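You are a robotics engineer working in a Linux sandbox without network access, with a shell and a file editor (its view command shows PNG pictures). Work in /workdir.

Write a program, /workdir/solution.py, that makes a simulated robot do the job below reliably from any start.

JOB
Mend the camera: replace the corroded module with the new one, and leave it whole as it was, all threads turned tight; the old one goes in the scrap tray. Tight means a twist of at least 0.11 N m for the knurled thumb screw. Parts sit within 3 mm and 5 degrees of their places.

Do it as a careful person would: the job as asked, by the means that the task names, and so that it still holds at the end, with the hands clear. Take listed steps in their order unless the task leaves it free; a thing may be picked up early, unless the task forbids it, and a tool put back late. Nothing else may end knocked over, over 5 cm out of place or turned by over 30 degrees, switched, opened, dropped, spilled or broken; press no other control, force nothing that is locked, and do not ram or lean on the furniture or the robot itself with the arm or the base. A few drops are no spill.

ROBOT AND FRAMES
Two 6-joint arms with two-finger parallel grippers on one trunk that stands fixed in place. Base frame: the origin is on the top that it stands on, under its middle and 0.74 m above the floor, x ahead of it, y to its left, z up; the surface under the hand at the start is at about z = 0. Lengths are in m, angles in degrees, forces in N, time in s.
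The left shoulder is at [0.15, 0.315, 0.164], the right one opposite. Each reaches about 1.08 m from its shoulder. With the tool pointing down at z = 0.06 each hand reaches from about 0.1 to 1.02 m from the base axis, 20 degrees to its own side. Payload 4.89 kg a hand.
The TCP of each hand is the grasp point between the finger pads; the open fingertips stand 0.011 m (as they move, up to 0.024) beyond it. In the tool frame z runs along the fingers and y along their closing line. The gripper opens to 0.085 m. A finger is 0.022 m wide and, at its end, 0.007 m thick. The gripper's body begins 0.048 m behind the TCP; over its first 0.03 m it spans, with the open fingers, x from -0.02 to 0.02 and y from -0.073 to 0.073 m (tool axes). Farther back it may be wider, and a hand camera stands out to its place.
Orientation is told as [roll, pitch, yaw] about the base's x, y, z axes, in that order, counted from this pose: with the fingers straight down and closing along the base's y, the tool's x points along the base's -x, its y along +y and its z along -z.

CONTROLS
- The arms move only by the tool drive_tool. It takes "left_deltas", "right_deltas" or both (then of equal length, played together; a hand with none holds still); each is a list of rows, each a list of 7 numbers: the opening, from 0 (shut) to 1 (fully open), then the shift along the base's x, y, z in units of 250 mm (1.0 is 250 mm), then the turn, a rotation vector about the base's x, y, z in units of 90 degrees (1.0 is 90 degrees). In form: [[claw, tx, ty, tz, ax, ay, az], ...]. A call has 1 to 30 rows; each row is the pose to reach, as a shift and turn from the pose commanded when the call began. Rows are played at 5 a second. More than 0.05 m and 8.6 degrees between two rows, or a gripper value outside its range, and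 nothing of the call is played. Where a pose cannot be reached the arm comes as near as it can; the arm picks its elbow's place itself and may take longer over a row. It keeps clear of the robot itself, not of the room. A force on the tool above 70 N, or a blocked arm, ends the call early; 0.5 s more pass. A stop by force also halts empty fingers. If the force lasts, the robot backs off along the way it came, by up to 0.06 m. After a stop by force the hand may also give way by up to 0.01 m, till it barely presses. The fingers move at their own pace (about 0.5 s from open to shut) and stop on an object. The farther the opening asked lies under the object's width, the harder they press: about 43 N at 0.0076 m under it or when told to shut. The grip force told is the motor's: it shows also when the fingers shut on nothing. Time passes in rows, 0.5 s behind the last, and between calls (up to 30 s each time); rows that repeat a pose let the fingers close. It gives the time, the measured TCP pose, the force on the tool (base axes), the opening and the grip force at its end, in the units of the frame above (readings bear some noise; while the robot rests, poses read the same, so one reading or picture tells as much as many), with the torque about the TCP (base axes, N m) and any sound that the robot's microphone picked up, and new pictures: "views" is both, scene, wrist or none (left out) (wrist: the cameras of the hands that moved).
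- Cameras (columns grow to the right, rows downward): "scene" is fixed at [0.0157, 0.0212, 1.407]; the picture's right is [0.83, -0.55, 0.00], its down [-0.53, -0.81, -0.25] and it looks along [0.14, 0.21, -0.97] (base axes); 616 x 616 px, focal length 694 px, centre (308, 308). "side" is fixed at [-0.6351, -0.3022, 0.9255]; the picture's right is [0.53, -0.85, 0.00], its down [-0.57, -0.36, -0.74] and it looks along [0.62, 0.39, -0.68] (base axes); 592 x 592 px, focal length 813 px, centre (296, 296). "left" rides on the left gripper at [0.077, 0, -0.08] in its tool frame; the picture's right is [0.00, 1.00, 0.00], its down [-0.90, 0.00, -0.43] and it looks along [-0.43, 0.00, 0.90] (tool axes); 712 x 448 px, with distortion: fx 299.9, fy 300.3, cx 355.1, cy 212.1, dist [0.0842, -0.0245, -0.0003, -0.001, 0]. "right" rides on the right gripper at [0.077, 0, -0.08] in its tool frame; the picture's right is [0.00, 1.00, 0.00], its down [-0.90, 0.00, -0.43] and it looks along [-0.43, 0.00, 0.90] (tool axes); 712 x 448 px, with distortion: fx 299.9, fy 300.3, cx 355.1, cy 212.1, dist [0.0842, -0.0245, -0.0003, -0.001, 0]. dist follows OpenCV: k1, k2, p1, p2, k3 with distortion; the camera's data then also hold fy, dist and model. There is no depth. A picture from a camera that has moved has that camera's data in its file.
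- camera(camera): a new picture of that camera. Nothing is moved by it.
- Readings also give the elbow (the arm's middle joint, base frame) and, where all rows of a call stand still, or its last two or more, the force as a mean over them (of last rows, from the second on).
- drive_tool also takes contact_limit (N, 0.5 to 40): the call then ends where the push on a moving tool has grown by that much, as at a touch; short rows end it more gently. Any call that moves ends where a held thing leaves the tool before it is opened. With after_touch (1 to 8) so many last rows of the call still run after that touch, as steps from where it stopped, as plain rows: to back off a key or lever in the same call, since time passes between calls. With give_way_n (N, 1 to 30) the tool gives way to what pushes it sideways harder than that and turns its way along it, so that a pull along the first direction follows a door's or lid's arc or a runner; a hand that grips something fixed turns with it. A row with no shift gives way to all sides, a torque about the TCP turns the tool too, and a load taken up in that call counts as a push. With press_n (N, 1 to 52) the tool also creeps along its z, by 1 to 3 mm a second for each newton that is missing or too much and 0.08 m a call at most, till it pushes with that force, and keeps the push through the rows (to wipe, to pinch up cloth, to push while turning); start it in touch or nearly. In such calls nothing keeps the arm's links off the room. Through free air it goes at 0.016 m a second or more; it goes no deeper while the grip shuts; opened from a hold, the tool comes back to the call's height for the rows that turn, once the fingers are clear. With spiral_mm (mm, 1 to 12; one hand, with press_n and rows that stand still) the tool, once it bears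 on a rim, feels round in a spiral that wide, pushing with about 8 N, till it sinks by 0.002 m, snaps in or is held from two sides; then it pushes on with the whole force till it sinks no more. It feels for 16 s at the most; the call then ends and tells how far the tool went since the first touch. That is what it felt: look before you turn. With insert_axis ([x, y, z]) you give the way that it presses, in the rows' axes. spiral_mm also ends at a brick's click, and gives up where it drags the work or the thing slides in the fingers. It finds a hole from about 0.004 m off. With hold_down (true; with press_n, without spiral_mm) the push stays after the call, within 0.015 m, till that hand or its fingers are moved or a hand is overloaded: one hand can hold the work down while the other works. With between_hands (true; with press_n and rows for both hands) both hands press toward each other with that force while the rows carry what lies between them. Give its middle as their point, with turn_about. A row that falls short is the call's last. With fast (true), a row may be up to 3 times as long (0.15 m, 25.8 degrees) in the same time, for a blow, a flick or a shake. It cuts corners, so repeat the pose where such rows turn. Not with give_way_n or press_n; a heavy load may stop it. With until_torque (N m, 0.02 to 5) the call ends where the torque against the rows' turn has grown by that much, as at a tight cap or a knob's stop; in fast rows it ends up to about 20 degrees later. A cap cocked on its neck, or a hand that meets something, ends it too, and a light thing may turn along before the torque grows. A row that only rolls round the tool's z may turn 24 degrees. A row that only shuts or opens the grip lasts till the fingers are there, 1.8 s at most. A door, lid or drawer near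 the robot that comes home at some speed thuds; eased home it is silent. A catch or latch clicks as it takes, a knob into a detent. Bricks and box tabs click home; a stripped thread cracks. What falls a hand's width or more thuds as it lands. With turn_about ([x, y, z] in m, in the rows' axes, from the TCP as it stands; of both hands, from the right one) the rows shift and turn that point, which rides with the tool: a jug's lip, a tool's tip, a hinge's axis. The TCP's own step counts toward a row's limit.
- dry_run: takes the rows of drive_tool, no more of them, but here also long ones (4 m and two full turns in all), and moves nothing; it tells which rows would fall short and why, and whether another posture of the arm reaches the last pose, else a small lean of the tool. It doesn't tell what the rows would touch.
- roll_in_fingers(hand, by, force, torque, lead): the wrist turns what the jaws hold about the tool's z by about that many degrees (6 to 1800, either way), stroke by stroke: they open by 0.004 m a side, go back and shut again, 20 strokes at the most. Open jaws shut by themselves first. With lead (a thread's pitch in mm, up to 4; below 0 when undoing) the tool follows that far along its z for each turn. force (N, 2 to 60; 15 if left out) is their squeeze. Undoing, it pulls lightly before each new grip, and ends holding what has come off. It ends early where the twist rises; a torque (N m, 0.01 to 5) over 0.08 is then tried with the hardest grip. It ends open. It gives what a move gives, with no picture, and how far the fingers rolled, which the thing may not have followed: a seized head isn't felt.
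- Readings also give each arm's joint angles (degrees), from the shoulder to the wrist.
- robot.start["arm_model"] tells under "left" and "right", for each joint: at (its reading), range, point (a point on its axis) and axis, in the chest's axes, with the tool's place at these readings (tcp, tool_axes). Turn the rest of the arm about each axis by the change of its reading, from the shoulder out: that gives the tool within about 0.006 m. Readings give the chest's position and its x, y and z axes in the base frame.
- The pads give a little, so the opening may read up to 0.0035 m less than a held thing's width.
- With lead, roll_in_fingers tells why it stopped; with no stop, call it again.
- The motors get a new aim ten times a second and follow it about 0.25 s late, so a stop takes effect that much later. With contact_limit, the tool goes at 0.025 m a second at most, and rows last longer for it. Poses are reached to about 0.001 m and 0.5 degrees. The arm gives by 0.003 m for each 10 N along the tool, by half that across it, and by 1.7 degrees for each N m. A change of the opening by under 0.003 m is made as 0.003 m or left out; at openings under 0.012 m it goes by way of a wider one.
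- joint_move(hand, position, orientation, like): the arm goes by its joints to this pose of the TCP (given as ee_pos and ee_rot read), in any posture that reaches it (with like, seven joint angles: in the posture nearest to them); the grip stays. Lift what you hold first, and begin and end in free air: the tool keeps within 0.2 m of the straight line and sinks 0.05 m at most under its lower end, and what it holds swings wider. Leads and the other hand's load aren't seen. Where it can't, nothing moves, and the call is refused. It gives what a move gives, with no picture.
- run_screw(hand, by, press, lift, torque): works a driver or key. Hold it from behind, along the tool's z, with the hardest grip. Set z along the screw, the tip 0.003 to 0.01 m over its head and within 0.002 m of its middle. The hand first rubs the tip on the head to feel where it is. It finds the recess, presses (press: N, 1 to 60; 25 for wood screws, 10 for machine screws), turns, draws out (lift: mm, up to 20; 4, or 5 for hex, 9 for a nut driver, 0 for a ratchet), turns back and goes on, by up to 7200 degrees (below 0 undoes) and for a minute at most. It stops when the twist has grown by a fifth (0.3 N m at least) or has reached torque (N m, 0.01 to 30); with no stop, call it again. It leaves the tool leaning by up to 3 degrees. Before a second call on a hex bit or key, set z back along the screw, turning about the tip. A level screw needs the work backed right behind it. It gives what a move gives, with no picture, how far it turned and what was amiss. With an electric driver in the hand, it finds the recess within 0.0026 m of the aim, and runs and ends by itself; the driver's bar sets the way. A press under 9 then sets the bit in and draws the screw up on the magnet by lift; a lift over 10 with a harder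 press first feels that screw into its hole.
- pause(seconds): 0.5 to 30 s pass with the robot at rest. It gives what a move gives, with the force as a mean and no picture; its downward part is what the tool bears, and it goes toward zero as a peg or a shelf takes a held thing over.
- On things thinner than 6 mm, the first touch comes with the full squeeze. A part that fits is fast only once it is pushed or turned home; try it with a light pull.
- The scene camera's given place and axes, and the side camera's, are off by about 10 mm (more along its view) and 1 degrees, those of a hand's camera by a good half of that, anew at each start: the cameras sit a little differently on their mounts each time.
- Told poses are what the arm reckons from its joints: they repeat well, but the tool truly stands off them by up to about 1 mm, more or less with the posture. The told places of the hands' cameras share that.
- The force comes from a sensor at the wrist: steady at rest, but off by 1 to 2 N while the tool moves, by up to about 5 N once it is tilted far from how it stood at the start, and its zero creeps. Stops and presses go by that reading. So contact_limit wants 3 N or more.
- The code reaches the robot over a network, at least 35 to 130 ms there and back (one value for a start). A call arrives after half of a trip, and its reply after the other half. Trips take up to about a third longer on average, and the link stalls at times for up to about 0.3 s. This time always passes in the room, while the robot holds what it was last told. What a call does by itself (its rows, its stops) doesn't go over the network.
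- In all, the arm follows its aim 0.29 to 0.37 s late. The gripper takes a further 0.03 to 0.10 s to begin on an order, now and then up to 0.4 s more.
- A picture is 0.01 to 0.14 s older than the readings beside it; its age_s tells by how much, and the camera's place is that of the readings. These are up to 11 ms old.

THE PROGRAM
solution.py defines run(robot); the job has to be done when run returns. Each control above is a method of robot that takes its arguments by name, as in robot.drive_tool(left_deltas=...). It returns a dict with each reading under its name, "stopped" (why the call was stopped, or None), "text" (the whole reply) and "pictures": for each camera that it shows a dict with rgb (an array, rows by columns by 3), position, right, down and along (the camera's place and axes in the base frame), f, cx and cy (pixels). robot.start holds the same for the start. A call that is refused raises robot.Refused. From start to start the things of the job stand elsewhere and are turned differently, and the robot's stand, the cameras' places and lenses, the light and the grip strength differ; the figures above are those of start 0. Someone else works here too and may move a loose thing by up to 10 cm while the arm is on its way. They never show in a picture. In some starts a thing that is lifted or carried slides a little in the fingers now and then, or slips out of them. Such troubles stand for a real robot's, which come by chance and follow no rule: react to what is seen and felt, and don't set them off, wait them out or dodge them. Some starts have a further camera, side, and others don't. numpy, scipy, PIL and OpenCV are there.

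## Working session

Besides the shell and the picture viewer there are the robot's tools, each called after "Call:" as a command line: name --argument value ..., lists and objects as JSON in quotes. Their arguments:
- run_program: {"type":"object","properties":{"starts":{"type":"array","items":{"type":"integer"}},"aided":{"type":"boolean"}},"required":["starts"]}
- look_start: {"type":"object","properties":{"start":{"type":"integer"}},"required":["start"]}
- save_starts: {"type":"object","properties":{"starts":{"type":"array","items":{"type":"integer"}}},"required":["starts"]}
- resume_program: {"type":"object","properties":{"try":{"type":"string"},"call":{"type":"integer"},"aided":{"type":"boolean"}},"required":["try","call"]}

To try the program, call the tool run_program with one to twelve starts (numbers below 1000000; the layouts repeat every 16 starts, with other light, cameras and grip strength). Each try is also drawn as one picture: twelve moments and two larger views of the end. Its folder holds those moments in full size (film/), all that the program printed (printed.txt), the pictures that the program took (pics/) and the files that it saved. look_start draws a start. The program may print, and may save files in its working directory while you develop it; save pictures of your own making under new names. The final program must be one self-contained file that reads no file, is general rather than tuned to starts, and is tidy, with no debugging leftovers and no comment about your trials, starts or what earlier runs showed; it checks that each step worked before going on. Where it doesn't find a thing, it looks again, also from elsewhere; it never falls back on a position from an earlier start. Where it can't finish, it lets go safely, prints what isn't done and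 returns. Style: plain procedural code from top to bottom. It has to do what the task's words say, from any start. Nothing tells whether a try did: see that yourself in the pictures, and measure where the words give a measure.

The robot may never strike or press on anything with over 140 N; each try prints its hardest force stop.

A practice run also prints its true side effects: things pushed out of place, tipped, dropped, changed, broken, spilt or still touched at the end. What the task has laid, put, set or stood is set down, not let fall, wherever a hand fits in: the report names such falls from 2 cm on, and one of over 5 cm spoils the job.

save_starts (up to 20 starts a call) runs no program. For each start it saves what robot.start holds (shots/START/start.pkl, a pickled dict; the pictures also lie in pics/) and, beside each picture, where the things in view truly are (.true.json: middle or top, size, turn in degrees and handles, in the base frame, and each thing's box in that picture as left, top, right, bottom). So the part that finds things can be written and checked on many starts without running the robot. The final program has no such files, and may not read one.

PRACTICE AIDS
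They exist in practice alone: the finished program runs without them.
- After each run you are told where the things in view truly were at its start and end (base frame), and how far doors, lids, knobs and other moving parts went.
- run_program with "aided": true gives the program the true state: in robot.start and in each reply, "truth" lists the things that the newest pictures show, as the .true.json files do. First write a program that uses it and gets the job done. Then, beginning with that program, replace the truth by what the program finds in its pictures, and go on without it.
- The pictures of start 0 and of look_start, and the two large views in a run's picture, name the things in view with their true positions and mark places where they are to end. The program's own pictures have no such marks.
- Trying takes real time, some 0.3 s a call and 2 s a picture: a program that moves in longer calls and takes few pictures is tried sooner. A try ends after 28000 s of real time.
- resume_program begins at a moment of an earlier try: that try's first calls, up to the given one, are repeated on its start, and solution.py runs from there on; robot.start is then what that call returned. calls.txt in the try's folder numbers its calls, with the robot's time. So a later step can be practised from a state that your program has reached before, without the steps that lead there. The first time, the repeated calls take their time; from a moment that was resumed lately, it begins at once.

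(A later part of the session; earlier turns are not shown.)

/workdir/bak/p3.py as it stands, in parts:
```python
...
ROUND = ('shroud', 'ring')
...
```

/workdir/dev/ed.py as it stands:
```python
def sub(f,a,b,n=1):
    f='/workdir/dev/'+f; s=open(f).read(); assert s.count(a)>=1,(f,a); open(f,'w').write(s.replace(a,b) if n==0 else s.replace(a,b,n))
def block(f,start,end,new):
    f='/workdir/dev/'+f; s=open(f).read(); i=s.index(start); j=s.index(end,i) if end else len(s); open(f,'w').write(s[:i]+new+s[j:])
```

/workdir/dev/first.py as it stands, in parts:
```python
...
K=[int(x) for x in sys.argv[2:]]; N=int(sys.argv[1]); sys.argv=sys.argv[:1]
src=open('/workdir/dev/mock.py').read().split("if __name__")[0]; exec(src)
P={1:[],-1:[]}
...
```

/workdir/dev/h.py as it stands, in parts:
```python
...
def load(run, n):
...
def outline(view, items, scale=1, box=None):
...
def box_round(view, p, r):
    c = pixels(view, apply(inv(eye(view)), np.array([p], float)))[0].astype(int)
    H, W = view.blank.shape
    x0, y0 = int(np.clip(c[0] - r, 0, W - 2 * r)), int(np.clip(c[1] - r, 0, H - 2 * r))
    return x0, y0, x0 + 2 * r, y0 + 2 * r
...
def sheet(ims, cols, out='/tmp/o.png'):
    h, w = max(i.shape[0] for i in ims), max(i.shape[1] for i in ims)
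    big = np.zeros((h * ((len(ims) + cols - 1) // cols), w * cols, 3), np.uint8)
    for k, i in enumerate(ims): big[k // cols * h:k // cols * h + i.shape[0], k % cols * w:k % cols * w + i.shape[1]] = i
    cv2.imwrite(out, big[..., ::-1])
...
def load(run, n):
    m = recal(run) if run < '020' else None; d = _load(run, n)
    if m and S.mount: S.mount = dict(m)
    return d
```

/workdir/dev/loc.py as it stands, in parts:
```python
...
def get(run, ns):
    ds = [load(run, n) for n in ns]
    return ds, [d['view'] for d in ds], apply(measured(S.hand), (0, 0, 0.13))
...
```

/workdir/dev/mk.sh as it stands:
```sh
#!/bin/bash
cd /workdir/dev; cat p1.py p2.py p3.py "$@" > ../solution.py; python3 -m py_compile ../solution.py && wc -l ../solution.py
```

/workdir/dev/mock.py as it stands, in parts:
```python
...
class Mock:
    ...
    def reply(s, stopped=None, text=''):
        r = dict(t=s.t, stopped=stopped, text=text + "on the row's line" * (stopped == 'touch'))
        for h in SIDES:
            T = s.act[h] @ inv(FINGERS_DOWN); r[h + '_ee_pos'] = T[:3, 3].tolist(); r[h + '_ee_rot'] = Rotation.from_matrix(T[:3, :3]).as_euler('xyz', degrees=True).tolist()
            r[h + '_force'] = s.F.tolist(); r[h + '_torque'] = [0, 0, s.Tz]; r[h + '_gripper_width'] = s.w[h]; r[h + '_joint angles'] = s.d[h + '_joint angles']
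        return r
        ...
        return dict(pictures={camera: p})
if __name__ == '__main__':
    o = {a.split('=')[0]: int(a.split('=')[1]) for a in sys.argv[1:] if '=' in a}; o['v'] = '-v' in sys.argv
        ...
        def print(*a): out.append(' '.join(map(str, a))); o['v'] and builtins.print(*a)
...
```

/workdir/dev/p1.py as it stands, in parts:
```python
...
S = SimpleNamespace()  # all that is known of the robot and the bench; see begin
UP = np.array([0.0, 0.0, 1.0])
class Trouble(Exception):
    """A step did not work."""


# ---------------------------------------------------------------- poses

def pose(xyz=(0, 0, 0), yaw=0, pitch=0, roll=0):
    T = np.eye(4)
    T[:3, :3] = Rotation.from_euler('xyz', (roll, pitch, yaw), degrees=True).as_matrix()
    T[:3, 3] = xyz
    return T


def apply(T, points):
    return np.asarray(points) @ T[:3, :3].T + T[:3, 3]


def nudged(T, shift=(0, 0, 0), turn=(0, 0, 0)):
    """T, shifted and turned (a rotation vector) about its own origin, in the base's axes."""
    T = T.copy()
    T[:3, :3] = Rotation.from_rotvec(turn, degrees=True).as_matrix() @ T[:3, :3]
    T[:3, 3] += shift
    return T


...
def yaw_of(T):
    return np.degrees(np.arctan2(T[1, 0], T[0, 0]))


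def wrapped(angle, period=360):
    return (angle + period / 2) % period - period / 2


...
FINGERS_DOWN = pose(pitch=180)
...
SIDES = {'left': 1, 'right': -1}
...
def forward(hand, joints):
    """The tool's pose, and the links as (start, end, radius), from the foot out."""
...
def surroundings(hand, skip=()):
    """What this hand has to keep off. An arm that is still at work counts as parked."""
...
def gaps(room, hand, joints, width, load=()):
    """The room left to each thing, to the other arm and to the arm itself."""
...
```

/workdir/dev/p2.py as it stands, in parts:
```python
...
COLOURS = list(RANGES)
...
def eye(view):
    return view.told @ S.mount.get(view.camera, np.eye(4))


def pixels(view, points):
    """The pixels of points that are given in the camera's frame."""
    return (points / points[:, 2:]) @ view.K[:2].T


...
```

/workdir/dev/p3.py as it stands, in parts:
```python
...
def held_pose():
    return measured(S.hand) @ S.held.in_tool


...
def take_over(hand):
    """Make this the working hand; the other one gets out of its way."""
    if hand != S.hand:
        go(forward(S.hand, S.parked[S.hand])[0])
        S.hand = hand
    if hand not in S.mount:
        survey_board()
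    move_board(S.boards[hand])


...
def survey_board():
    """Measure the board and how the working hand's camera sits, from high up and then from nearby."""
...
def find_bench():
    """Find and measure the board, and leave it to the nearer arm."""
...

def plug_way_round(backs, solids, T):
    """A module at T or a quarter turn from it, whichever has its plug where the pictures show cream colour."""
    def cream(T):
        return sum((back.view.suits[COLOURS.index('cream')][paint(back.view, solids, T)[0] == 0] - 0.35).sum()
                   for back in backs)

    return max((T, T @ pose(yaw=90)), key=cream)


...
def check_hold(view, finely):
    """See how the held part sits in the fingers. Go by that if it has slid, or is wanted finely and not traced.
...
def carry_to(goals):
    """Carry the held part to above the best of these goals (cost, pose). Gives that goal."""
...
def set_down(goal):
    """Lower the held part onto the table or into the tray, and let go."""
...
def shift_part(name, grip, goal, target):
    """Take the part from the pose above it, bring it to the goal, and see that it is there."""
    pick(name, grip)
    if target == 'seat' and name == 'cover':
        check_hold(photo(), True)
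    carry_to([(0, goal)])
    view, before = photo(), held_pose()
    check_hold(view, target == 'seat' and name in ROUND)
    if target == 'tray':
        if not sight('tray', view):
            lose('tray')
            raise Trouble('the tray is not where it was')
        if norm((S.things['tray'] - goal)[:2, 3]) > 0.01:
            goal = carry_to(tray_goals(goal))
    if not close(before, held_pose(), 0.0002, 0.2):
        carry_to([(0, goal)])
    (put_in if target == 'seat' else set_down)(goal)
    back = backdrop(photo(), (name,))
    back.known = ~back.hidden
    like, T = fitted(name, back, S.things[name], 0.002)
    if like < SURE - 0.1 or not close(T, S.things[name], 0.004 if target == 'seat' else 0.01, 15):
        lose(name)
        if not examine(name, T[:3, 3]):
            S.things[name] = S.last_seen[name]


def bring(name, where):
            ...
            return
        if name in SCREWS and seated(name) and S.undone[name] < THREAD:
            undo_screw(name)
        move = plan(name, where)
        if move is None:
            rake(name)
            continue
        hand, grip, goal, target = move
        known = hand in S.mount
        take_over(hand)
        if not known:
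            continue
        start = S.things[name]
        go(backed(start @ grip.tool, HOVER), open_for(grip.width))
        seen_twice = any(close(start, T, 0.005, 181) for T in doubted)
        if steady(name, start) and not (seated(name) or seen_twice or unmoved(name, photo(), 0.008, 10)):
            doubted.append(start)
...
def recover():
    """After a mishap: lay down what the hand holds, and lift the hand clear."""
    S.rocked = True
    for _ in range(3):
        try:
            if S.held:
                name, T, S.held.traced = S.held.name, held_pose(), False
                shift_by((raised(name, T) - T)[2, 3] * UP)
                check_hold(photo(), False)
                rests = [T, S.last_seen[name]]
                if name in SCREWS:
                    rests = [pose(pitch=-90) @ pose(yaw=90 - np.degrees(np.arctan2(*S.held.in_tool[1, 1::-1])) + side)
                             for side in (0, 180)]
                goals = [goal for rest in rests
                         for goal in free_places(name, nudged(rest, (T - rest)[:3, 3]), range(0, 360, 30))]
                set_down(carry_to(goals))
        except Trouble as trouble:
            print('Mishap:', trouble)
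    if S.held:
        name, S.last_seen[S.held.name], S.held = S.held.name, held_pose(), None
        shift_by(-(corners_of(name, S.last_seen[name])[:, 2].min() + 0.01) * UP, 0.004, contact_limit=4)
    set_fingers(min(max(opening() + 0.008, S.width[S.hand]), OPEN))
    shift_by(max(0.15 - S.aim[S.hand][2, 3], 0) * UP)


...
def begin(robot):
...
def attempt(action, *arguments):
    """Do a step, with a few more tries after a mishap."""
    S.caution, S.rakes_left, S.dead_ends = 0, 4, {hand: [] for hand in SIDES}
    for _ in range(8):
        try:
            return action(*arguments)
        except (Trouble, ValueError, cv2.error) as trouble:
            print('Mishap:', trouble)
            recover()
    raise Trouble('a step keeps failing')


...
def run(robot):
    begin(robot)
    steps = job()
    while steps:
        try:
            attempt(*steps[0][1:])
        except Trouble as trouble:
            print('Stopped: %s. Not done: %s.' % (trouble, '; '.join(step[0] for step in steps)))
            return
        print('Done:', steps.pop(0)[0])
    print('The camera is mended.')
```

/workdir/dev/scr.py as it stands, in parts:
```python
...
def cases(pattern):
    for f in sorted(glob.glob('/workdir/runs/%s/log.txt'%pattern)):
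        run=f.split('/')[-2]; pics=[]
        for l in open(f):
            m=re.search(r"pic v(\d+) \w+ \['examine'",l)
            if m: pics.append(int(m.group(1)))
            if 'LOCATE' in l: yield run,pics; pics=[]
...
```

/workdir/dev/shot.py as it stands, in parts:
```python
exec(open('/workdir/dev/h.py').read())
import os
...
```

```bash
cd /workdir; cat > /tmp/di2.py <<'EOF'
import sys
sys.argv=sys.argv[:1]
src=open('/workdir/dev/mock.py').read().split("if __name__")[0]; exec(src)
n=15
_route=route
def route(hand,start,end,width,load):
    room=surroundings(hand); names=list(S.things)+['arm','own','x']
    t=time.time()
    try:
        r=_route(hand,start,end,width,load); ok=len(r); return r
    except Trouble:
        ok='FAIL'; raise
    finally:
        print(hand,ok,'%.1fs'%(time.time()-t),start.round(),end.round(),forward(hand,end)[0][:3,3].round(3),[{k:round(float(v),3) for k,v in zip(names,gaps(room,hand,j,width,load)) if v<0.03} for j in (start,end)])
m=Mock(n,{})
l,r=np.array([0.3833,-0.0564,0.41]),np.array([0.43,-0.4896,0.41])
m.cmd={'left':pose(l)@FINGERS_DOWN,'right':pose(r)@FINGERS_DOWN}; m.act=dict(m.cmd); m.start.update(m.reply())
board_guesses=lambda: iter([nudged(m.B,(-0.02,-0.033,0),UP*-0.2)])
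begin(m); S.caution,S.rakes_left,S.dead_ends=0,4,{h:[] for h in SIDES}
find_bench()
EOF
python3 /tmp/di2.py 2>&1 | tail -20
```

```text
left 2 0.0s [42. 10. 70. 80. 90. 42.] [ 33. -22.  98.  76.  90. -23.] [0.257 0.13  0.41 ] [{'stand': 0.027, 'unseen': 0.019}, {'stand': 0.027, 'unseen': -0.0}]
right FAIL 40.9s [-31. -18.  96.  78.  90. -31.] [126. -43. 119.  74. 110.   6.] [-0.089 -0.301  0.339] [{'stand': 0.027}, {'stand': 0.027, 'unseen': 0.003}]
Looking again: there is no clear way for the right arm
right 2 0.0s [-31. -18.  96.  78.  90. -31.] [-31. -18.  96.  78.  90. -31.] [ 0.43 -0.49  0.41] [{'stand': 0.027}, {'stand': 0.027}]
Traceback (most recent call last):
  File "/tmp/di2.py", line 20, in <module>
    find_bench()
    ~~~~~~~~~~^^
  File "<string>", line 1034, in find_bench
Trouble: the camera was not found
```

```bash
cd /workdir; for r in 055_start185 055_start196; do echo == $r; grep -E "ring|STEP" runs/$r/log.txt | grep -v "^   c" | sed -n '1,200p' | awk '/STEP 7 /,/STEP 12 /' | cut -c1-230; done
```

```text
== 055_start185
  STEP 7 call 153
  PLAN ('ring', 'table') right lean 0 w 0.038 table board xy [-187.  152.    0.] 0.3s
  c161 pic v018 right ['bring', 'shift_part']
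  HOLD ring False traced [0. 0. 0.] [0. 0. 0.] was err [ 0.4 -0.4 -0.6] now err [ 0.4 -0.4 -0.6] truth [0.199, -0.03, 0.088] yaw 54.0 tilt 0 own yaw 45.1
  c166 pic v019 right ['bring', 'shift_part']
  FIT ring like 0.98 [ 1.995e+02 -3.010e+01  1.000e-01] z([0. 0. 1.]) y45.1 moved [-0.1  0.4  0. ] [0. 0. 0.] err [-0.5 -0.1  0.1] truth [0.2, -0.03, 0.005] yaw 54.0 tilt 0
  STEP 8 call 166
Done: take off the ring
  c177 pic v021 right ['bring', 'shift_part']
  c182 pic v022 right ['bring', 'shift_part']
  STEP 9 call 182
  c186 pic v024 right ['attempt', 'bring']
  c195 pic v025 right ['bring', 'shift_part']
  c200 pic v026 right ['bring', 'shift_part']
  c204 pic v028 right ['attempt', 'bring']
  c211 pic v029 right ['bring', 'shift_part']
  c233 pic v030 right ['bring', 'shift_part']
  STEP 10 call 233
  FIT ring like 0.96 [ 1.992e+02 -3.000e+01  1.000e-01] z([0. 0. 1.]) y45.1 moved [-0.4  0.5  0. ] [0. 0. 0.] err [-0.8  0.   0.1] truth [0.2, -0.03, 0.005] yaw 54.0 tilt 0
  PLAN ('ring', 'seat') right lean 0 w 0.038 seat board xy [ 0. -0. 48.] 0.2s
  c237 pic v032 right ['attempt', 'bring']
  FIT ring like 0.98 [ 1.998e+02 -2.990e+01  1.000e-01] z([0. 0. 1.]) y45.1 moved [0.3 0.7 0. ] [0. 0. 0.] err [-0.2  0.1  0.1] truth [0.2, -0.03, 0.005] yaw 54.0 tilt 0
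  c244 pic v033 right ['bring', 'shift_part']
  HOLD ring True traced [0. 0. 0.] [0. 0. 0.] was err [-0.4 -0.1 -0.2] now err [-0.4 -0.1 -0.2] truth [0.225, -0.27, 0.087] yaw -36.0 tilt 0 own yaw -44.9
  c252 pic v034 right ['bring', 'shift_part']
  FIT ring like 1.00 [ 225.2 -270.3   48. ] z([0. 0. 1.]) y-44.9 moved [ 0.8 -0.1  0. ] [0. 0. 0.] err [ 0.2 -0.3  0. ] truth [0.225, -0.27, 0.053] yaw -36.0 tilt 0
  STEP 11 call 252
Done: fit the ring
  c256 pic v036 right ['fit_shroud', 'bring']
  c263 pic v037 right ['bring', 'shift_part']
  c270 pic v038 right ['bring', 'shift_part']
  STEP 12 call 270
== 055_start196
  STEP 7 call 148
  PLAN ('ring', 'table') right lean 0 w 0.038 table board xy [-254.  -97.    0.] 0.3s
  c156 pic v018 right ['bring', 'shift_part']
  HOLD ring False traced [0. 0. 0.] [0. 0. 0.] was err [-0.3  0.1 -0.6] now err [-0.3  0.1 -0.6] truth [-0.023, -0.159, 0.088] yaw 51.0 tilt 0 own yaw 44.8
  c161 pic v019 right ['bring', 'shift_part']
  FIT ring like 0.98 [-2.270e+01 -1.578e+02  1.000e-01] z([0. 0. 1.]) y44.9 moved [0.4 0.9 0. ] [0. 0. 0.] err [0.3 1.2 0.1] truth [-0.023, -0.159, 0.005] yaw 51.0 tilt 0
  STEP 8 call 161
Done: take off the ring
  c172 pic v021 right ['bring', 'shift_part']
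  c177 pic v022 right ['bring', 'shift_part']
  STEP 9 call 177
  c181 pic v024 right ['attempt', 'bring']
  c190 pic v025 right ['bring', 'shift_part']
  c195 pic v026 right ['bring', 'shift_part']
  c199 pic v028 right ['attempt', 'bring']
  c206 pic v029 right ['bring', 'shift_part']
  c229 pic v030 right ['bring', 'shift_part']
  STEP 10 call 229
  FIT ring like 0.98 [-2.300e+01 -1.578e+02  1.000e-01] z([0. 0. 1.]) y44.9 moved [0.1 0.9 0. ] [0. 0. 0.] err [0.  1.2 0.1] truth [-0.023, -0.159, 0.005] yaw 51.0 tilt 0
  PLAN ('ring', 'seat') right lean 0 w 0.038 seat board xy [ 0. -0. 48.] 0.2s
  c233 pic v032 right ['attempt', 'bring']
  FIT ring like 0.97 [-2.270e+01 -1.578e+02  1.000e-01] z([0. 0. 1.]) y44.9 moved [0.4 0.9 0. ] [0. 0. 0.] err [0.3 1.2 0.1] truth [-0.023, -0.159, 0.005] yaw 51.0 tilt 0
  c240 pic v033 right ['bring', 'shift_part']
  HOLD ring True traced [0. 0. 0.] [0. 0. 0.] was err [-0.5  0.3  0.7] now err [-0.5  0.3  0.7] truth [0.225, -0.27, 0.086] yaw -39.0 tilt 0 own yaw -44.8
  c248 pic v034 right ['bring', 'shift_part']
  FIT ring like 1.00 [ 225.2 -269.7   48. ] z([0. 0. 1.]) y-45.1 moved [0.5 0.3 0. ] [0. 0. 0.] err [0.2 0.3 0. ] truth [0.225, -0.27, 0.053] yaw -39.0 tilt 0
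  STEP 11 call 248
Done: fit the ring
  c252 pic v036 right ['fit_shroud', 'bring']
  c259 pic v037 right ['bring', 'shift_part']
  c264 pic v038 right ['bring', 'shift_part']
  STEP 12 call 264
```

```bash
cd /workdir; cat /tmp/yw.py; cat /tmp/tr2.py; ls runs/055_start185 | head -20 | tr '\n' ' '; cat shots/191/pics/000_scene.true.json | head -c 3000
```

```text
import pickle,glob,sys
run,name=sys.argv[1:3]; last=None
for f in sorted(glob.glob('/workdir/runs/%s/v*.pkl'%run)):
    d=pickle.load(open(f,'rb')); t=[x for x in d['truth'] or [] if name in x['name']]
    if t:
        cur=(t[0]['centre'],t[0]['yaw'],t[0].get('tilt'))
        if last is None or abs(cur[1]-last[1])>0.5 or abs(cur[0][2]-last[0][2])>0.003: print(f[-8:-4],cur,d['who'][-2:],(d['S']['held'] or {}).get('name'))
        last=cur
import pickle,glob,sys
for run in sorted(glob.glob('/workdir/runs/05[4-9]*')):
    fs=sorted(glob.glob(run+'/v*.pkl'))
    if len(fs)<40 or 'is mended' not in open(run+'/log.txt').read(): continue
    d=pickle.load(open(fs[-1],'rb'))
    t={x['name']:x for x in d['truth'] or []}
    r=[(n[:6],t[n].get('tilt'),t[n]['centre'][2]) for n in ('new module','infrared lamp ring','lens shroud','dome cover') if n in t]
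    if len(r)<4 or any(x[1] for x in r) or [x[2] for x in r]!=[0.045,0.053,0.046,0.062]: print(run[-12:],r)
calls.txt film film.png log.txt pics printed.txt s01.pkl s02.pkl s03.pkl s04.pkl s05.pkl s06.pkl s07.pkl s08.pkl s09.pkl s10.pkl s11.pkl s12.pkl s13.pkl s14.pkl {"time_s": 0.0, "things": [{"name": "infrared lamp ring", "centre": [0.032, -0.15, 0.053], "size": [0.038, 0.038, 0.01], "yaw": 90.0, "tilt": 0, "foot_top_z": [0.048, 0.058], "box": [251, 230, 279, 255]}, {"name": "lens shroud", "centre": [0.032, -0.15, 0.046], "size": [0.05, 0.05, 0.036], "yaw": 90.0, "tilt": 0, "foot_top_z": [0.028, 0.064], "box": [247, 225, 284, 265]}, {"name": "dome cover", "centre": [0.032, -0.15, 0.062], "size": [0.156, 0.09, 0.055], "yaw": 90.0, "tilt": 0, "foot_top_z": [0.034, 0.089], "box": [217, 198, 314, 299]}, {"name": "new module", "centre": [-0.063, 0.101, 0.015], "size": [0.03, 0.03, 0.042], "yaw": 125.0, "tilt": 90, "foot_top_z": [0.0, 0.03], "box": [417, 336, 450, 364]}, {"name": "knurled thumb screw", "centre": [0.032, -0.212, 0.043], "size": [0.016, 0.016, 0.029], "yaw": 90.0, "tilt": 0, "foot_top_z": [0.028, 0.057], "box": [231, 204, 245, 219]}, {"name": "knurled thumb screw", "centre": [0.032, -0.088, 0.043], "size": [0.016, 0.016, 0.029], "yaw": 90.0, "tilt": 0, "foot_top_z": [0.028, 0.057], "box": [286, 271, 300, 286]}, {"name": "corroded module", "centre": [0.032, -0.15, 0.045], "size": [0.03, 0.03, 0.042], "yaw": 90.0, "tilt": 0, "foot_top_z": [0.024, 0.066], "box": [251, 236, 270, 248]}, {"name": "scrap", "top": [0.206, -0.02, 0.004], "size": [0.124, 0.094], "yaw": 63.0}, {"name": "scrap tray", "centre": [0.206, -0.02, 0.013], "size": [0.13, 0.1, 0.025], "yaw": 63.0, "tilt": 0, "foot_top_z": [0.0, 0.025], "box": [176, 348, 265, 458]}]}
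```

```bash
cd /workdir; python3 /tmp/yw.py 055_start185 lamp; python3 /tmp/yw.py 055_start196 lamp; cat > /tmp/mod.py <<'EOF'
exec(open('/workdir/dev/h.py').read())
ims=[]
for run in ('055_start185','055_start196','055_start184','055_start192'):
    for f in sorted(glob.glob('/workdir/runs/%s/v*.pkl'%run)):
        n=int(f[-7:-4])
        if not 23<=n<=30: continue
        d=load(run,n); t=d['T'].get('new module')
        if not t: continue
        v=d['view']; c=apply(inv(eye(v)),t['centre'])
        if c[2]>0.25 or c[2]<0.03: continue
        r=int(min(0.04*300/c[2],150))
        im=outline(v,[],1,box_round(v,t['centre'],r)); im=cv2.resize(im,(260,260),interpolation=cv2.INTER_CUBIC)
        cv2.putText(im,'%s %d y%d t%d'%(run[-3:],n,t['yaw'],t['tilt']),(3,14),0,0.45,(255,255,0),1); ims.append(im)
sheet(ims[:24],6)
EOF
python3 /tmp/mod.py
```

```text
v001 ([0.225, -0.27, 0.053], -45.0, 0) ['survey_board', 'look_at'] None
v018 ([0.199, -0.03, 0.088], 54.0, 0) ['bring', 'shift_part'] ring
v019 ([0.2, -0.03, 0.005], 54.0, 0) ['bring', 'shift_part'] None
v033 ([0.225, -0.27, 0.087], -36.0, 0) ['bring', 'shift_part'] ring
v034 ([0.225, -0.27, 0.053], -36.0, 0) ['bring', 'shift_part'] None
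v001 ([0.225, -0.27, 0.053], -45.0, 0) ['survey_board', 'look_at'] None
v018 ([-0.023, -0.159, 0.088], 51.0, 0) ['bring', 'shift_part'] ring
v019 ([-0.023, -0.159, 0.005], 51.0, 0) ['bring', 'shift_part'] None
v033 ([0.225, -0.27, 0.086], -39.0, 0) ['bring', 'shift_part'] ring
v034 ([0.225, -0.27, 0.053], -39.0, 0) ['bring', 'shift_part'] None
```

View /tmp/o.png

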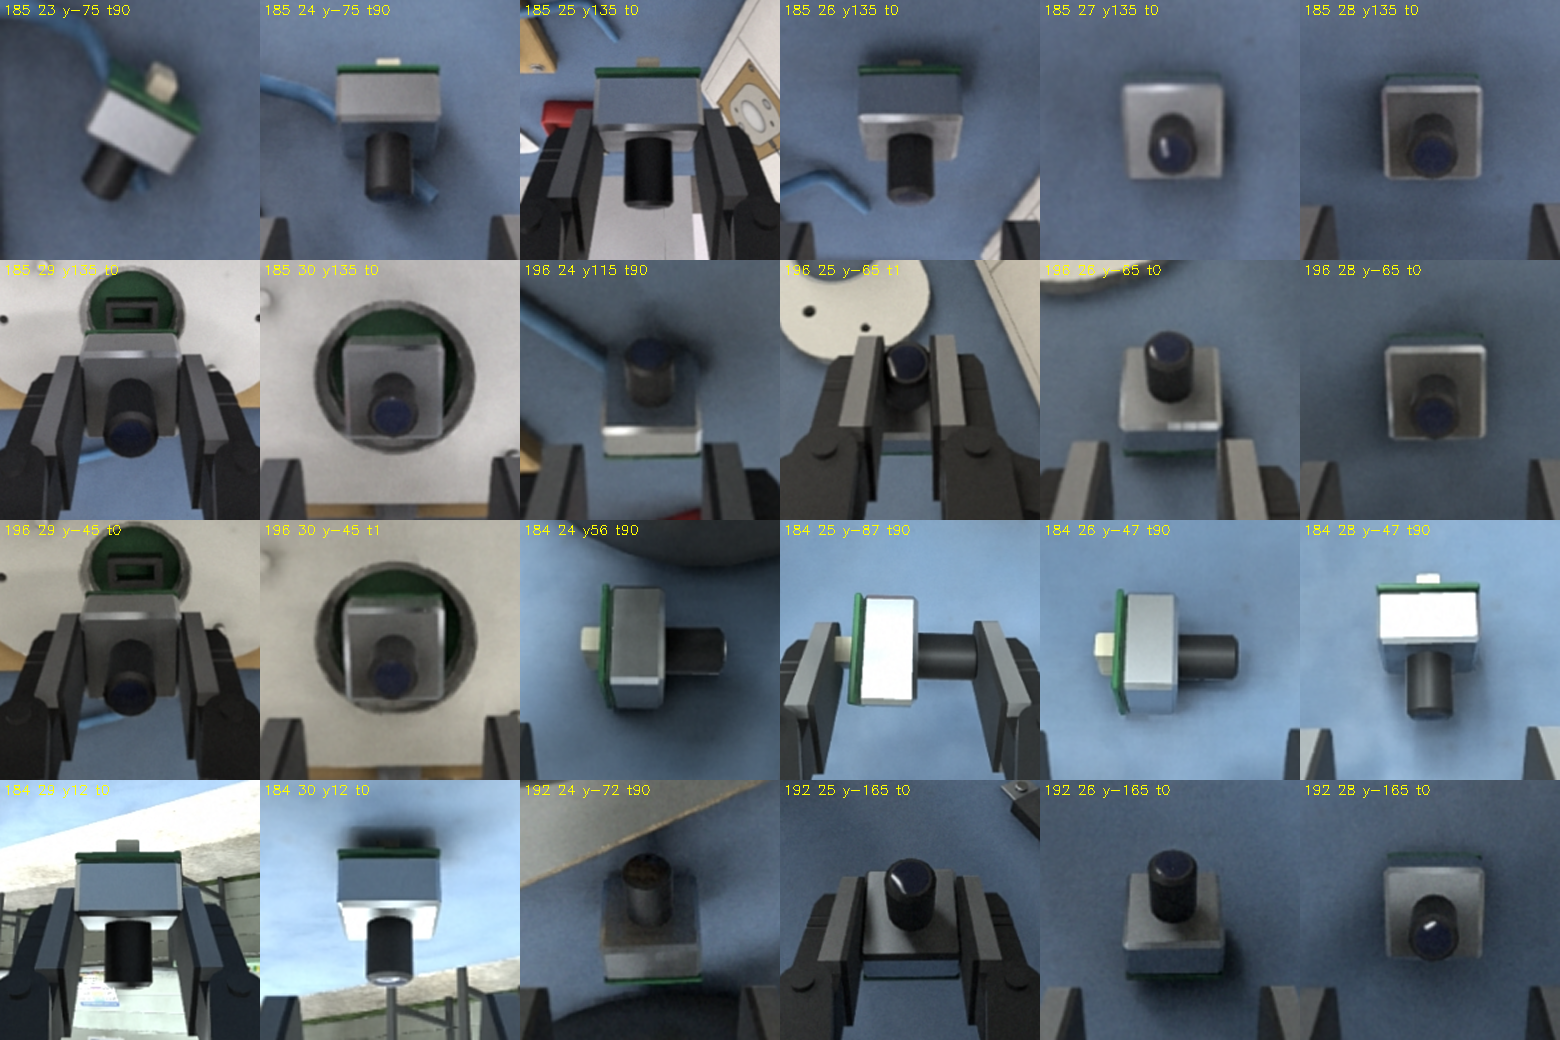

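```bash
cd /workdir; cat > /tmp/lamp.py <<'EOF'
exec(open('/workdir/dev/h.py').read())
ims=[];res=[]
def phase(view,T,r=0.013,z=0.0096,mode=0):
    ang=np.arange(0,360,3.)
    out=0; tot=0
    circle=np.c_[np.cos(np.radians(ang)),np.sin(np.radians(ang)),np.zeros(len(ang))]
    spots=pixels(view,apply(inv(eye(view))@T,r*circle+z*UP)).astype(np.float32)
    g=cv2.remap(view.suits[COLOURS.index('green')].astype(np.float32) if mode==0 else np.log(view.rgb.sum(2)+24),spots[None],None,cv2.INTER_LINEAR)[0]
    w=((g.mean()-g)*np.exp(12j*np.radians(ang))).mean()
    return np.degrees(np.angle(w))/12,abs(w),spots
for run in sorted(glob.glob('/workdir/runs/05[45]_*')):
    run=run.split('/')[-1]
    for n in [int(l.split('pic v')[1][:3]) for l,nx in zip(*(lambda L:(L,L[1:]))(open('/workdir/runs/%s/log.txt'%run).read().split('\n'))) if 'pic v' in l and nx.startswith('  HOLD ring')]:
        d=load(run,n); t=d['T'].get('infrared lamp ring')
        if not t or not S.held: continue
        T=held_pose(); v=d['view']
        p,a,spots=phase(v,T); p1,a1,_=phase(v,T,mode=1)
        true=wrapped(t['yaw']-yaw_of(T),30)
        print(run,n,'true %.1f'%true,'green %.1f %.2f'%(wrapped(p-true,30),a),'bright %.1f %.2f'%(wrapped(p1-true,30),a1))
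        b=box_round(v,T[:3,3],80); im=outline(v,[],2,b)
        for s in spots[::10]: cv2.circle(im,tuple(int(x) for x in (s-b[:2])*2),1,(255,0,0),-1)
        ims.append(im)
sheet(ims[::3][:15],5)
EOF
python3 /tmp/lamp.py
```

```text
054_start176 18 true -0.0 green 14.9 0.20 bright -13.6 0.07
054_start176 33 true 0.4 green 14.3 0.21 bright -4.4 0.05
054_start177 18 true 0.0 green -14.8 0.06 bright 8.9 0.03
054_start177 41 true -0.3 green -13.9 0.07 bright 13.8 0.06
054_start178 25 true 0.1 green -14.9 0.07 bright 0.1 0.04
054_start178 47 true 0.1 green -14.6 0.08 bright 0.9 0.04
054_start179 18 true 0.1 green 13.7 0.01 bright 0.8 0.02
054_start179 37 true -0.2 green -14.0 0.03 bright -1.2 0.04
054_start180 18 true 0.2 green 1.0 0.03 bright -14.0 0.04
054_start180 33 true -0.0 green 14.9 0.13 bright -14.4 0.04
054_start181 18 true -13.1 green -14.6 0.21 bright 1.1 0.11
054_start181 40 true -13.2 green -14.9 0.24 bright 0.1 0.13
054_start182 18 true 0.3 green -13.7 0.03 bright -0.3 0.03
054_start182 42 true 0.1 green -14.2 0.04 bright -1.0 0.03
054_start183 18 true 0.1 green 14.9 0.17 bright -0.2 0.11
054_start183 36 true 0.1 green 14.5 0.16 bright -12.6 0.06
054_start188 18 true 0.1 green 0.3 0.04 bright 14.7 0.06
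054_start188 40 true -0.0 green 14.3 0.02 bright 5.1 0.01
054_start189 36 true -0.0 green 13.0 0.09 bright -12.8 0.07
054_start189 54 true -0.1 green -14.4 0.19 bright 14.1 0.08
054_start190 18 true 0.1 green -14.2 0.02 bright 0.9 0.03
054_start190 33 true -0.4 green 14.7 0.19 bright -0.4 0.09
054_start191 21 true -0.2 green 14.8 0.19 bright -14.4 0.12
054_start191 36 true -0.1 green 14.9 0.21 bright -14.5 0.08
055_start184 18 true -0.2 green -14.8 0.05 bright -0.8 0.01
055_start184 41 true -0.3 green -14.8 0.26 bright 0.3 0.17
055_start185 18 true 8.9 green 14.1 0.02 bright 0.0 0.02
055_start185 33 true 8.9 green -14.8 0.24 bright 0.4 0.15
055_start186 18 true -0.1 green -7.9 0.04 bright 11.2 0.06
055_start186 37 true -0.1 green -12.0 0.05 bright 13.5 0.08
055_start187 18 true 0.2 green -0.7 0.04 bright 13.4 0.04
055_start187 37 true -0.2 green 14.9 0.01 bright 14.7 0.03
055_start191 20 true 0.3 green -1.7 0.01 bright -8.4 0.01
055_start191 35 true -0.1 green -14.9 0.06 bright -1.3 0.05
055_start192 18 true -0.2 green 3.7 0.02 bright -13.3 0.08
055_start192 33 true -0.2 green -13.6 0.13 bright -14.8 0.12
055_start193 18 true -0.0 green 14.9 0.16 bright 0.6 0.11
055_start193 37 true -0.0 green -12.9 0.01 bright 2.2 0.01
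055_start195 18 true 0.2 green 1.8 0.02 bright -14.2 0.01
055_start195 37 true 0.2 green 14.5 0.09 bright -1.6 0.04
055_start196 18 true 6.2 green -1.5 0.02 bright -14.4 0.02
055_start196 33 true 5.8 green -14.9 0.22 bright 0.0 0.13
055_start197 18 true 0.0 green 14.1 0.05 bright -2.0 0.05
055_start197 33 true 0.0 green -15.0 0.06 bright -1.0 0.04
055_start198 25 true -0.3 green -11.3 0.02 bright 13.4 0.04
055_start198 40 true -0.2 green 14.5 0.10 bright -0.9 0.04
```

View /tmp/o.png

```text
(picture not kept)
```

```bash
cd /workdir; cat > /tmp/lamp.py <<'EOF'
exec(open('/workdir/dev/h.py').read())
def lamp_turn(view, T, r=0.0133):
    """By how much the ring is turned from T, as far as its twelve lamps tell."""
    angles = np.radians(np.arange(0, 360, 3))
    circle = np.c_[r * np.cos(angles), r * np.sin(angles), np.full(len(angles), 0.0096)]
    waves = []
    for x, y in product(np.linspace(-0.003, 0.003, 13), repeat=2):
        spots = pixels(view, apply(inv(eye(view)) @ T, circle + (x, y, 0))).astype(np.float32)
        red, green, blue = np.log(cv2.remap(view.rgb, spots[None], None, cv2.INTER_LINEAR)[0] + 8).T
        waves.append(((2 * green - red - blue) * np.exp(12j * angles)).mean())
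    wave = max(waves, key=abs)
    return np.degrees(np.angle(wave)) / 12, abs(wave)
errs=[]
for run in sorted(glob.glob('/workdir/runs/05[2-5]_*')):
    run=run.split('/')[-1]
    try: L=open('/workdir/runs/%s/log.txt'%run).read().split('\n')
    except: continue
    for n in [int(l.split('pic v')[1][:3]) for l,nx in zip(L,L[1:]) if 'pic v' in l and nx.startswith('  HOLD ring')]:
        try: d=load(run,n)
        except Exception as e: continue
        t=d['T'].get('infrared lamp ring')
        if not t or not S.held: continue
        T=held_pose(); v=d['view']
        p,a=lamp_turn(v,T); true=wrapped(t['yaw']-yaw_of(T),30)
        errs.append((wrapped(p-true,30),a,true))
        if abs(errs[-1][0])>1 or a<0.12 or abs(true)>2: print(run,n,'true %.1f'%true,'err %.1f amp %.2f'%errs[-1][:2],'tilt',t['tilt'])
e=np.array(errs); print(len(e),e[:,0].mean(),e[:,0].std(),np.percentile(e[:,1],[0,10,50,100]))
EOF
python3 /tmp/lamp.py | head -40
```

```text
053_start163 45 true -7.1 err -0.6 amp 0.28 tilt 1
054_start181 18 true -13.1 err 0.5 amp 0.28 tilt 0
054_start181 40 true -13.2 err 0.1 amp 0.29 tilt 0
055_start185 18 true 8.9 err -0.1 amp 0.29 tilt 0
055_start185 33 true 8.9 err 0.2 amp 0.33 tilt 0
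055_start196 18 true 6.2 err -0.4 amp 0.27 tilt 0
055_start196 33 true 5.8 err 0.2 amp 0.27 tilt 0
49 -0.005160318762532759 0.24867598948277342 [0.165 0.206 0.28  0.345]
```

```bash
cd /workdir/dev; python3 - <<'EOF'
exec(open('ed.py').read())
sub('p3.py','''def plug_way_round(''','''def lamp_turn(view, T):
    """By how much the ring stands turned from T, as far as its twelve lamps tell."""
    angles, waves = np.radians(np.arange(0, 360, 3)), []
    for x, y in product(np.linspace(-0.003, 0.003, 13), repeat=2):
        circle = np.c_[x + 0.0133 * np.cos(angles), y + 0.0133 * np.sin(angles), np.full(len(angles), 0.0096)]
        spots = pixels(view, apply(inv(eye(view)) @ T, circle)).astype(np.float32)
        red, green, blue = np.log(cv2.remap(view.rgb, spots[None], None, cv2.INTER_LINEAR)[0] + 8).T
        waves.append(((2 * green - red - blue) * np.exp(12j * angles)).mean())
    wave = max(waves, key=abs)
    turn = np.degrees(np.angle(wave)) / 12
    return turn if abs(wave) > 0.1 and abs(turn) > 2 else 0


def plug_way_round(''')
sub('p3.py','''    check_hold(view, target == 'seat' and name in ROUND)
''','''    check_hold(view, target == 'seat' and name in ROUND)
    if target == 'seat' and name == 'ring':
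        S.held.in_tool = S.held.in_tool @ pose(yaw=lamp_turn(view, held_pose()))
''')
EOF
cat res.py; cd ..; python3 dev/res.py 055_start185:10 055_start196:10
```

```text
"""res.py RUN:STEP ... [extra.py]: build solution.py that goes on after that step; prints the calls to resume at"""
import sys, zlib, base64, pickle, os
L = []
for a in [a for a in sys.argv[1:] if ':' in a]:
    run, step = a.split(':'); raw = open('/workdir/runs/%s/s%02d.pkl' % (run, int(step)), 'rb').read()
    L.append(base64.b64encode(zlib.compress(raw)).decode()); print(run, 'resume at call', pickle.loads(raw)[2])
open('/workdir/dev/_resume.py', 'w').write('_RESUME = %r\n' % L)
os.system('/workdir/dev/mk.sh harness.py _resume.py ' + ' '.join(a for a in sys.argv[1:] if ':' not in a))
2056 ../solution.py
055_start185 resume at call 233
055_start196 resume at call 229
```

Call:
resume_program --try "055_start185" --call 233 --aided true

```text
start 185: the program ran to its end; ended at 959 s after 194 calls; force stops 0; side effects: none; picture: runs/057_start185/film.png
truly, at the start (base frame, m): infrared lamp ring middle [0.225, -0.27, 0.053], turned -45.0 degrees; lens shroud middle [0.225, -0.27, 0.046], turned -45.0 degrees; dome cover middle [0.225, -0.27, 0.062], turned -45.0 degrees; new module middle [0.331, -0.218, 0.015], turned -75.0 degrees; knurled thumb screw middle [0.181, -0.226, 0.043], turned -45.0 degrees; knurled thumb screw middle [0.269, -0.314, 0.043], turned -45.0 degrees; corroded module middle [0.225, -0.27, 0.045], turned -45.0 degrees; scrap top [0.462, -0.384, 0.004], turned 38.0 degrees; leaflet middle [0.398, -0.024, 0.133], turned -49.0 degrees; scrap tray middle [0.462, -0.384, 0.013], turned 38.0 degrees
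truly, at the end (base frame, m): infrared lamp ring middle [0.225, -0.271, 0.053], turned -45.0 degrees; lens shroud middle [0.225, -0.27, 0.046], turned -45.0 degrees; dome cover middle [0.225, -0.27, 0.062], turned -45.0 degrees; new module middle [0.225, -0.27, 0.045], turned 135.0 degrees; knurled thumb screw middle [0.181, -0.226, 0.043], turned 52.0 degrees; knurled thumb screw middle [0.269, -0.314, 0.043], turned 87.0 degrees; corroded module middle [0.462, -0.385, 0.025], turned -45.0 degrees; scrap top [0.462, -0.384, 0.004], turned 38.0 degrees; scrap tray middle [0.462, -0.384, 0.013], turned 38.0 degrees; leaflet middle [0.398, -0.024, 0.133], turned -49.0 degrees
The right thumb screw is tightened to 0.21 N m.
The left thumb screw is tightened to 0.17 N m.
The camera is mended.
```

```bash
cd /workdir/dev; python3 - <<'EOF'
exec(open('ed.py').read())
sub('p3.py',"    if hand not in S.mount:\n        survey_board()","    if hand not in S.boards:\n        survey_board()")
sub('p3.py',"known = hand in S.mount","known = hand in S.boards")
sub('p1.py','''    """A step did not work."""
''','''    """A step did not work."""


MISHAPS = (Trouble, ValueError, LookupError, cv2.error)  # the last three: a picture of which no sense can be made
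''')
sub('p3.py',"        except (Trouble, ValueError, cv2.error) as trouble:","        except MISHAPS as trouble:")
sub('p3.py',"""                set_down(carry_to(goals))
        except Trouble as trouble:""","""                set_down(carry_to(goals))
        except MISHAPS as trouble:""")
sub('p3.py',"""            attempt(*steps[0][1:])
        except Trouble as trouble:""","""            attempt(*steps[0][1:])
        except MISHAPS as trouble:""")
EOF
grep -n "S.mount\|S.boards\|MISHAPS" p?.py mock.py | cut -c1-170; cat mocks.sh; cd ..; W=200 dev/mocks.sh 2>&1 | head -40
```

```text
p1.py:24:MISHAPS = (Trouble, ValueError, LookupError, cv2.error)  # the last three: a picture of which no sense can be made
p2.py:61:    return view.told @ S.mount.get(view.camera, np.eye(4))
p2.py:250:        mount = S.mount.get(camera, np.eye(4))
p2.py:266:            S.mount[camera] = stirred(mount, FREE, x[len(free):])
p3.py:108:    if hand not in S.boards:
p3.py:110:    move_board(S.boards[hand])
p3.py:206:            _, T = climb([back], solids, S.things['board'], UPRIGHT, 0.004 if S.hand in S.mount else 0.016, 6)
p3.py:212:            S.mount.pop(S.hand, None)
p3.py:217:    S.boards[S.hand] = S.things['board']
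p3.py:561:    S.boards[S.hand] = nudged(board, felt - apply(board, (SCREWS[screw.name], 0, 0)))
p3.py:562:    move_board(S.boards[S.hand])
p3.py:1100:        known = hand in S.boards
p3.py:1144:        except MISHAPS as trouble:
p3.py:1172:    S.mount, S.camera_errs, S.boards, S.felt = {}, {}, {}, {}
p3.py:1188:        except MISHAPS as trouble:
p3.py:1214:        except MISHAPS as trouble:
#!/bin/bash
export OMP_NUM_THREADS=1; cd /workdir
(timeout 570 python3 dev/mock.py 0 1 2 3 4 5 6 7 "$@" > /tmp/m1.txt 2>&1 &  timeout 570 python3 dev/mock.py 8 9 10 11 12 13 14 15 "$@" > /tmp/m2.txt 2>&1; wait); cat /tmp/m1.txt /tmp/m2.txt | sed 's/Not done.*//; s/Mishap: /M:/g; s/np.float64//g' | cut -c1-${W:-260}
0 OK t=798 calls=411 looks=53 cpu=32 lef:l45 rig:l45 old:l45 new:l65 new:l7 lef:l45 rig:l45 {'hit board': (228, (-0.007))}
1 OK t=799 calls=408 looks=57 cpu=37 lef:r45 rig:r45 new:r90 new:r45 new:r7 lef:r45 rig:r45 {'hit board': (230, (-0.007))}
2 OK t=1003 calls=496 looks=68 cpu=52 lef:l45 rig:l45 rin:l45 new:l55 new:l7 rin:r45 lef:l55 lef:l45 rig:l45 {'hit board': (259, (-0.007))}
3 OK t=827 calls=413 looks=57 cpu=36 lef:r55 rig:r45 new:r90e new:r45 new:r7 lef:r55 rig:r45 {'hit board': (232, (-0.007))}
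4 OK t=772 calls=392 looks=53 cpu=30 lef:r45 rig:r45 new:r60 new:r7 lef:r45 rig:r45 {'hit board': (214, (-0.007))}
5 OK t=801 calls=408 looks=53 cpu=33 lef:r45 rig:r45 new:r45 new:r7 lef:r45 rig:r45 {'hit board': (223, (-0.007))}
6 OK t=818 calls=418 looks=53 cpu=33 lef:r45 rig:r45 new:r45 new:r7 lef:r45 rig:r45 {'hit board': (230, (-0.007))}
7 OK t=788 calls=393 looks=53 cpu=31 lef:r45 rig:r45 new:r60 new:r7 lef:r45 rig:r45 {'hit board': (214, (-0.007))}
8 OK t=804 calls=414 looks=57 cpu=36 lef:r45 rig:r45 new:r90e new:r45 new:r7 lef:r45 rig:r45 {'hit board': (232, (-0.007))}
9 OK t=819 calls=414 looks=56 cpu=33 lef:r45 lef:r45 rig:r45 new:r45 new:r7 lef:r45 rig:r45 {'force': 76, 'hit board': (234, (-0.007))} M:the right arm was held up on its way
10 OK t=845 calls=433 looks=60 cpu=40 lef:r45 lef:r45 rig:r45 new:r90e new:r60 new:r7 lef:r45 rig:r45 {'force': 74, 'hit board': (253, (-0.007))} M:the right arm was held up on its way
11 OK t=815 calls=413 looks=57 cpu=37 lef:l45 rig:l45 new:l90 new:l65 new:l7 lef:l45 rig:l55 {'hit board': (235, (-0.007))}
12 OK t=762 calls=391 looks=53 cpu=29 lef:l45 rig:l45 new:l60 new:l7 lef:l45 rig:l45 {'hit board': (212, (-0.007))}
13 OK t=808 calls=406 looks=57 cpu=36 lef:l45 rig:l55 new:l55 new:l7 lef:l45 rig:l55 {'hit board': (227, (-0.007))}
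14 OK t=848 calls=436 looks=59 cpu=34 lef:r45 rig:r45 rig:r45 new:r60 new:r7 lef:r45 rig:r45 rig:r55 {'force': 319, 'hit board': (232, (-0.007))} M:the right arm was held up on its way M:the right arm
15 OK t=905 calls=471 looks=56 cpu=43 lef:r45 rig:r45 new:r45 lef:r45 rig:r45 {'hit board': (256, (-0.007))}
```

```bash
cd /workdir; for i in 1 2 3; do cp dev/p$i.py bak/p${i}_058.py; done; dev/mk.sh; cp solution.py bak/solution_058.py; grep -nE "open\(|pickle|truth|import |_H\b|\.npy|imwrite" solution.py | head; awk 'length>120' solution.py | wc -l
```

```text
1971 ../solution.py
7:from itertools import islice, product
8:from types import SimpleNamespace
10:import cv2
11:import numpy as np
12:from numpy.linalg import inv, norm
13:from scipy.optimize import least_squares
14:from scipy.spatial.transform import Rotation
0
```

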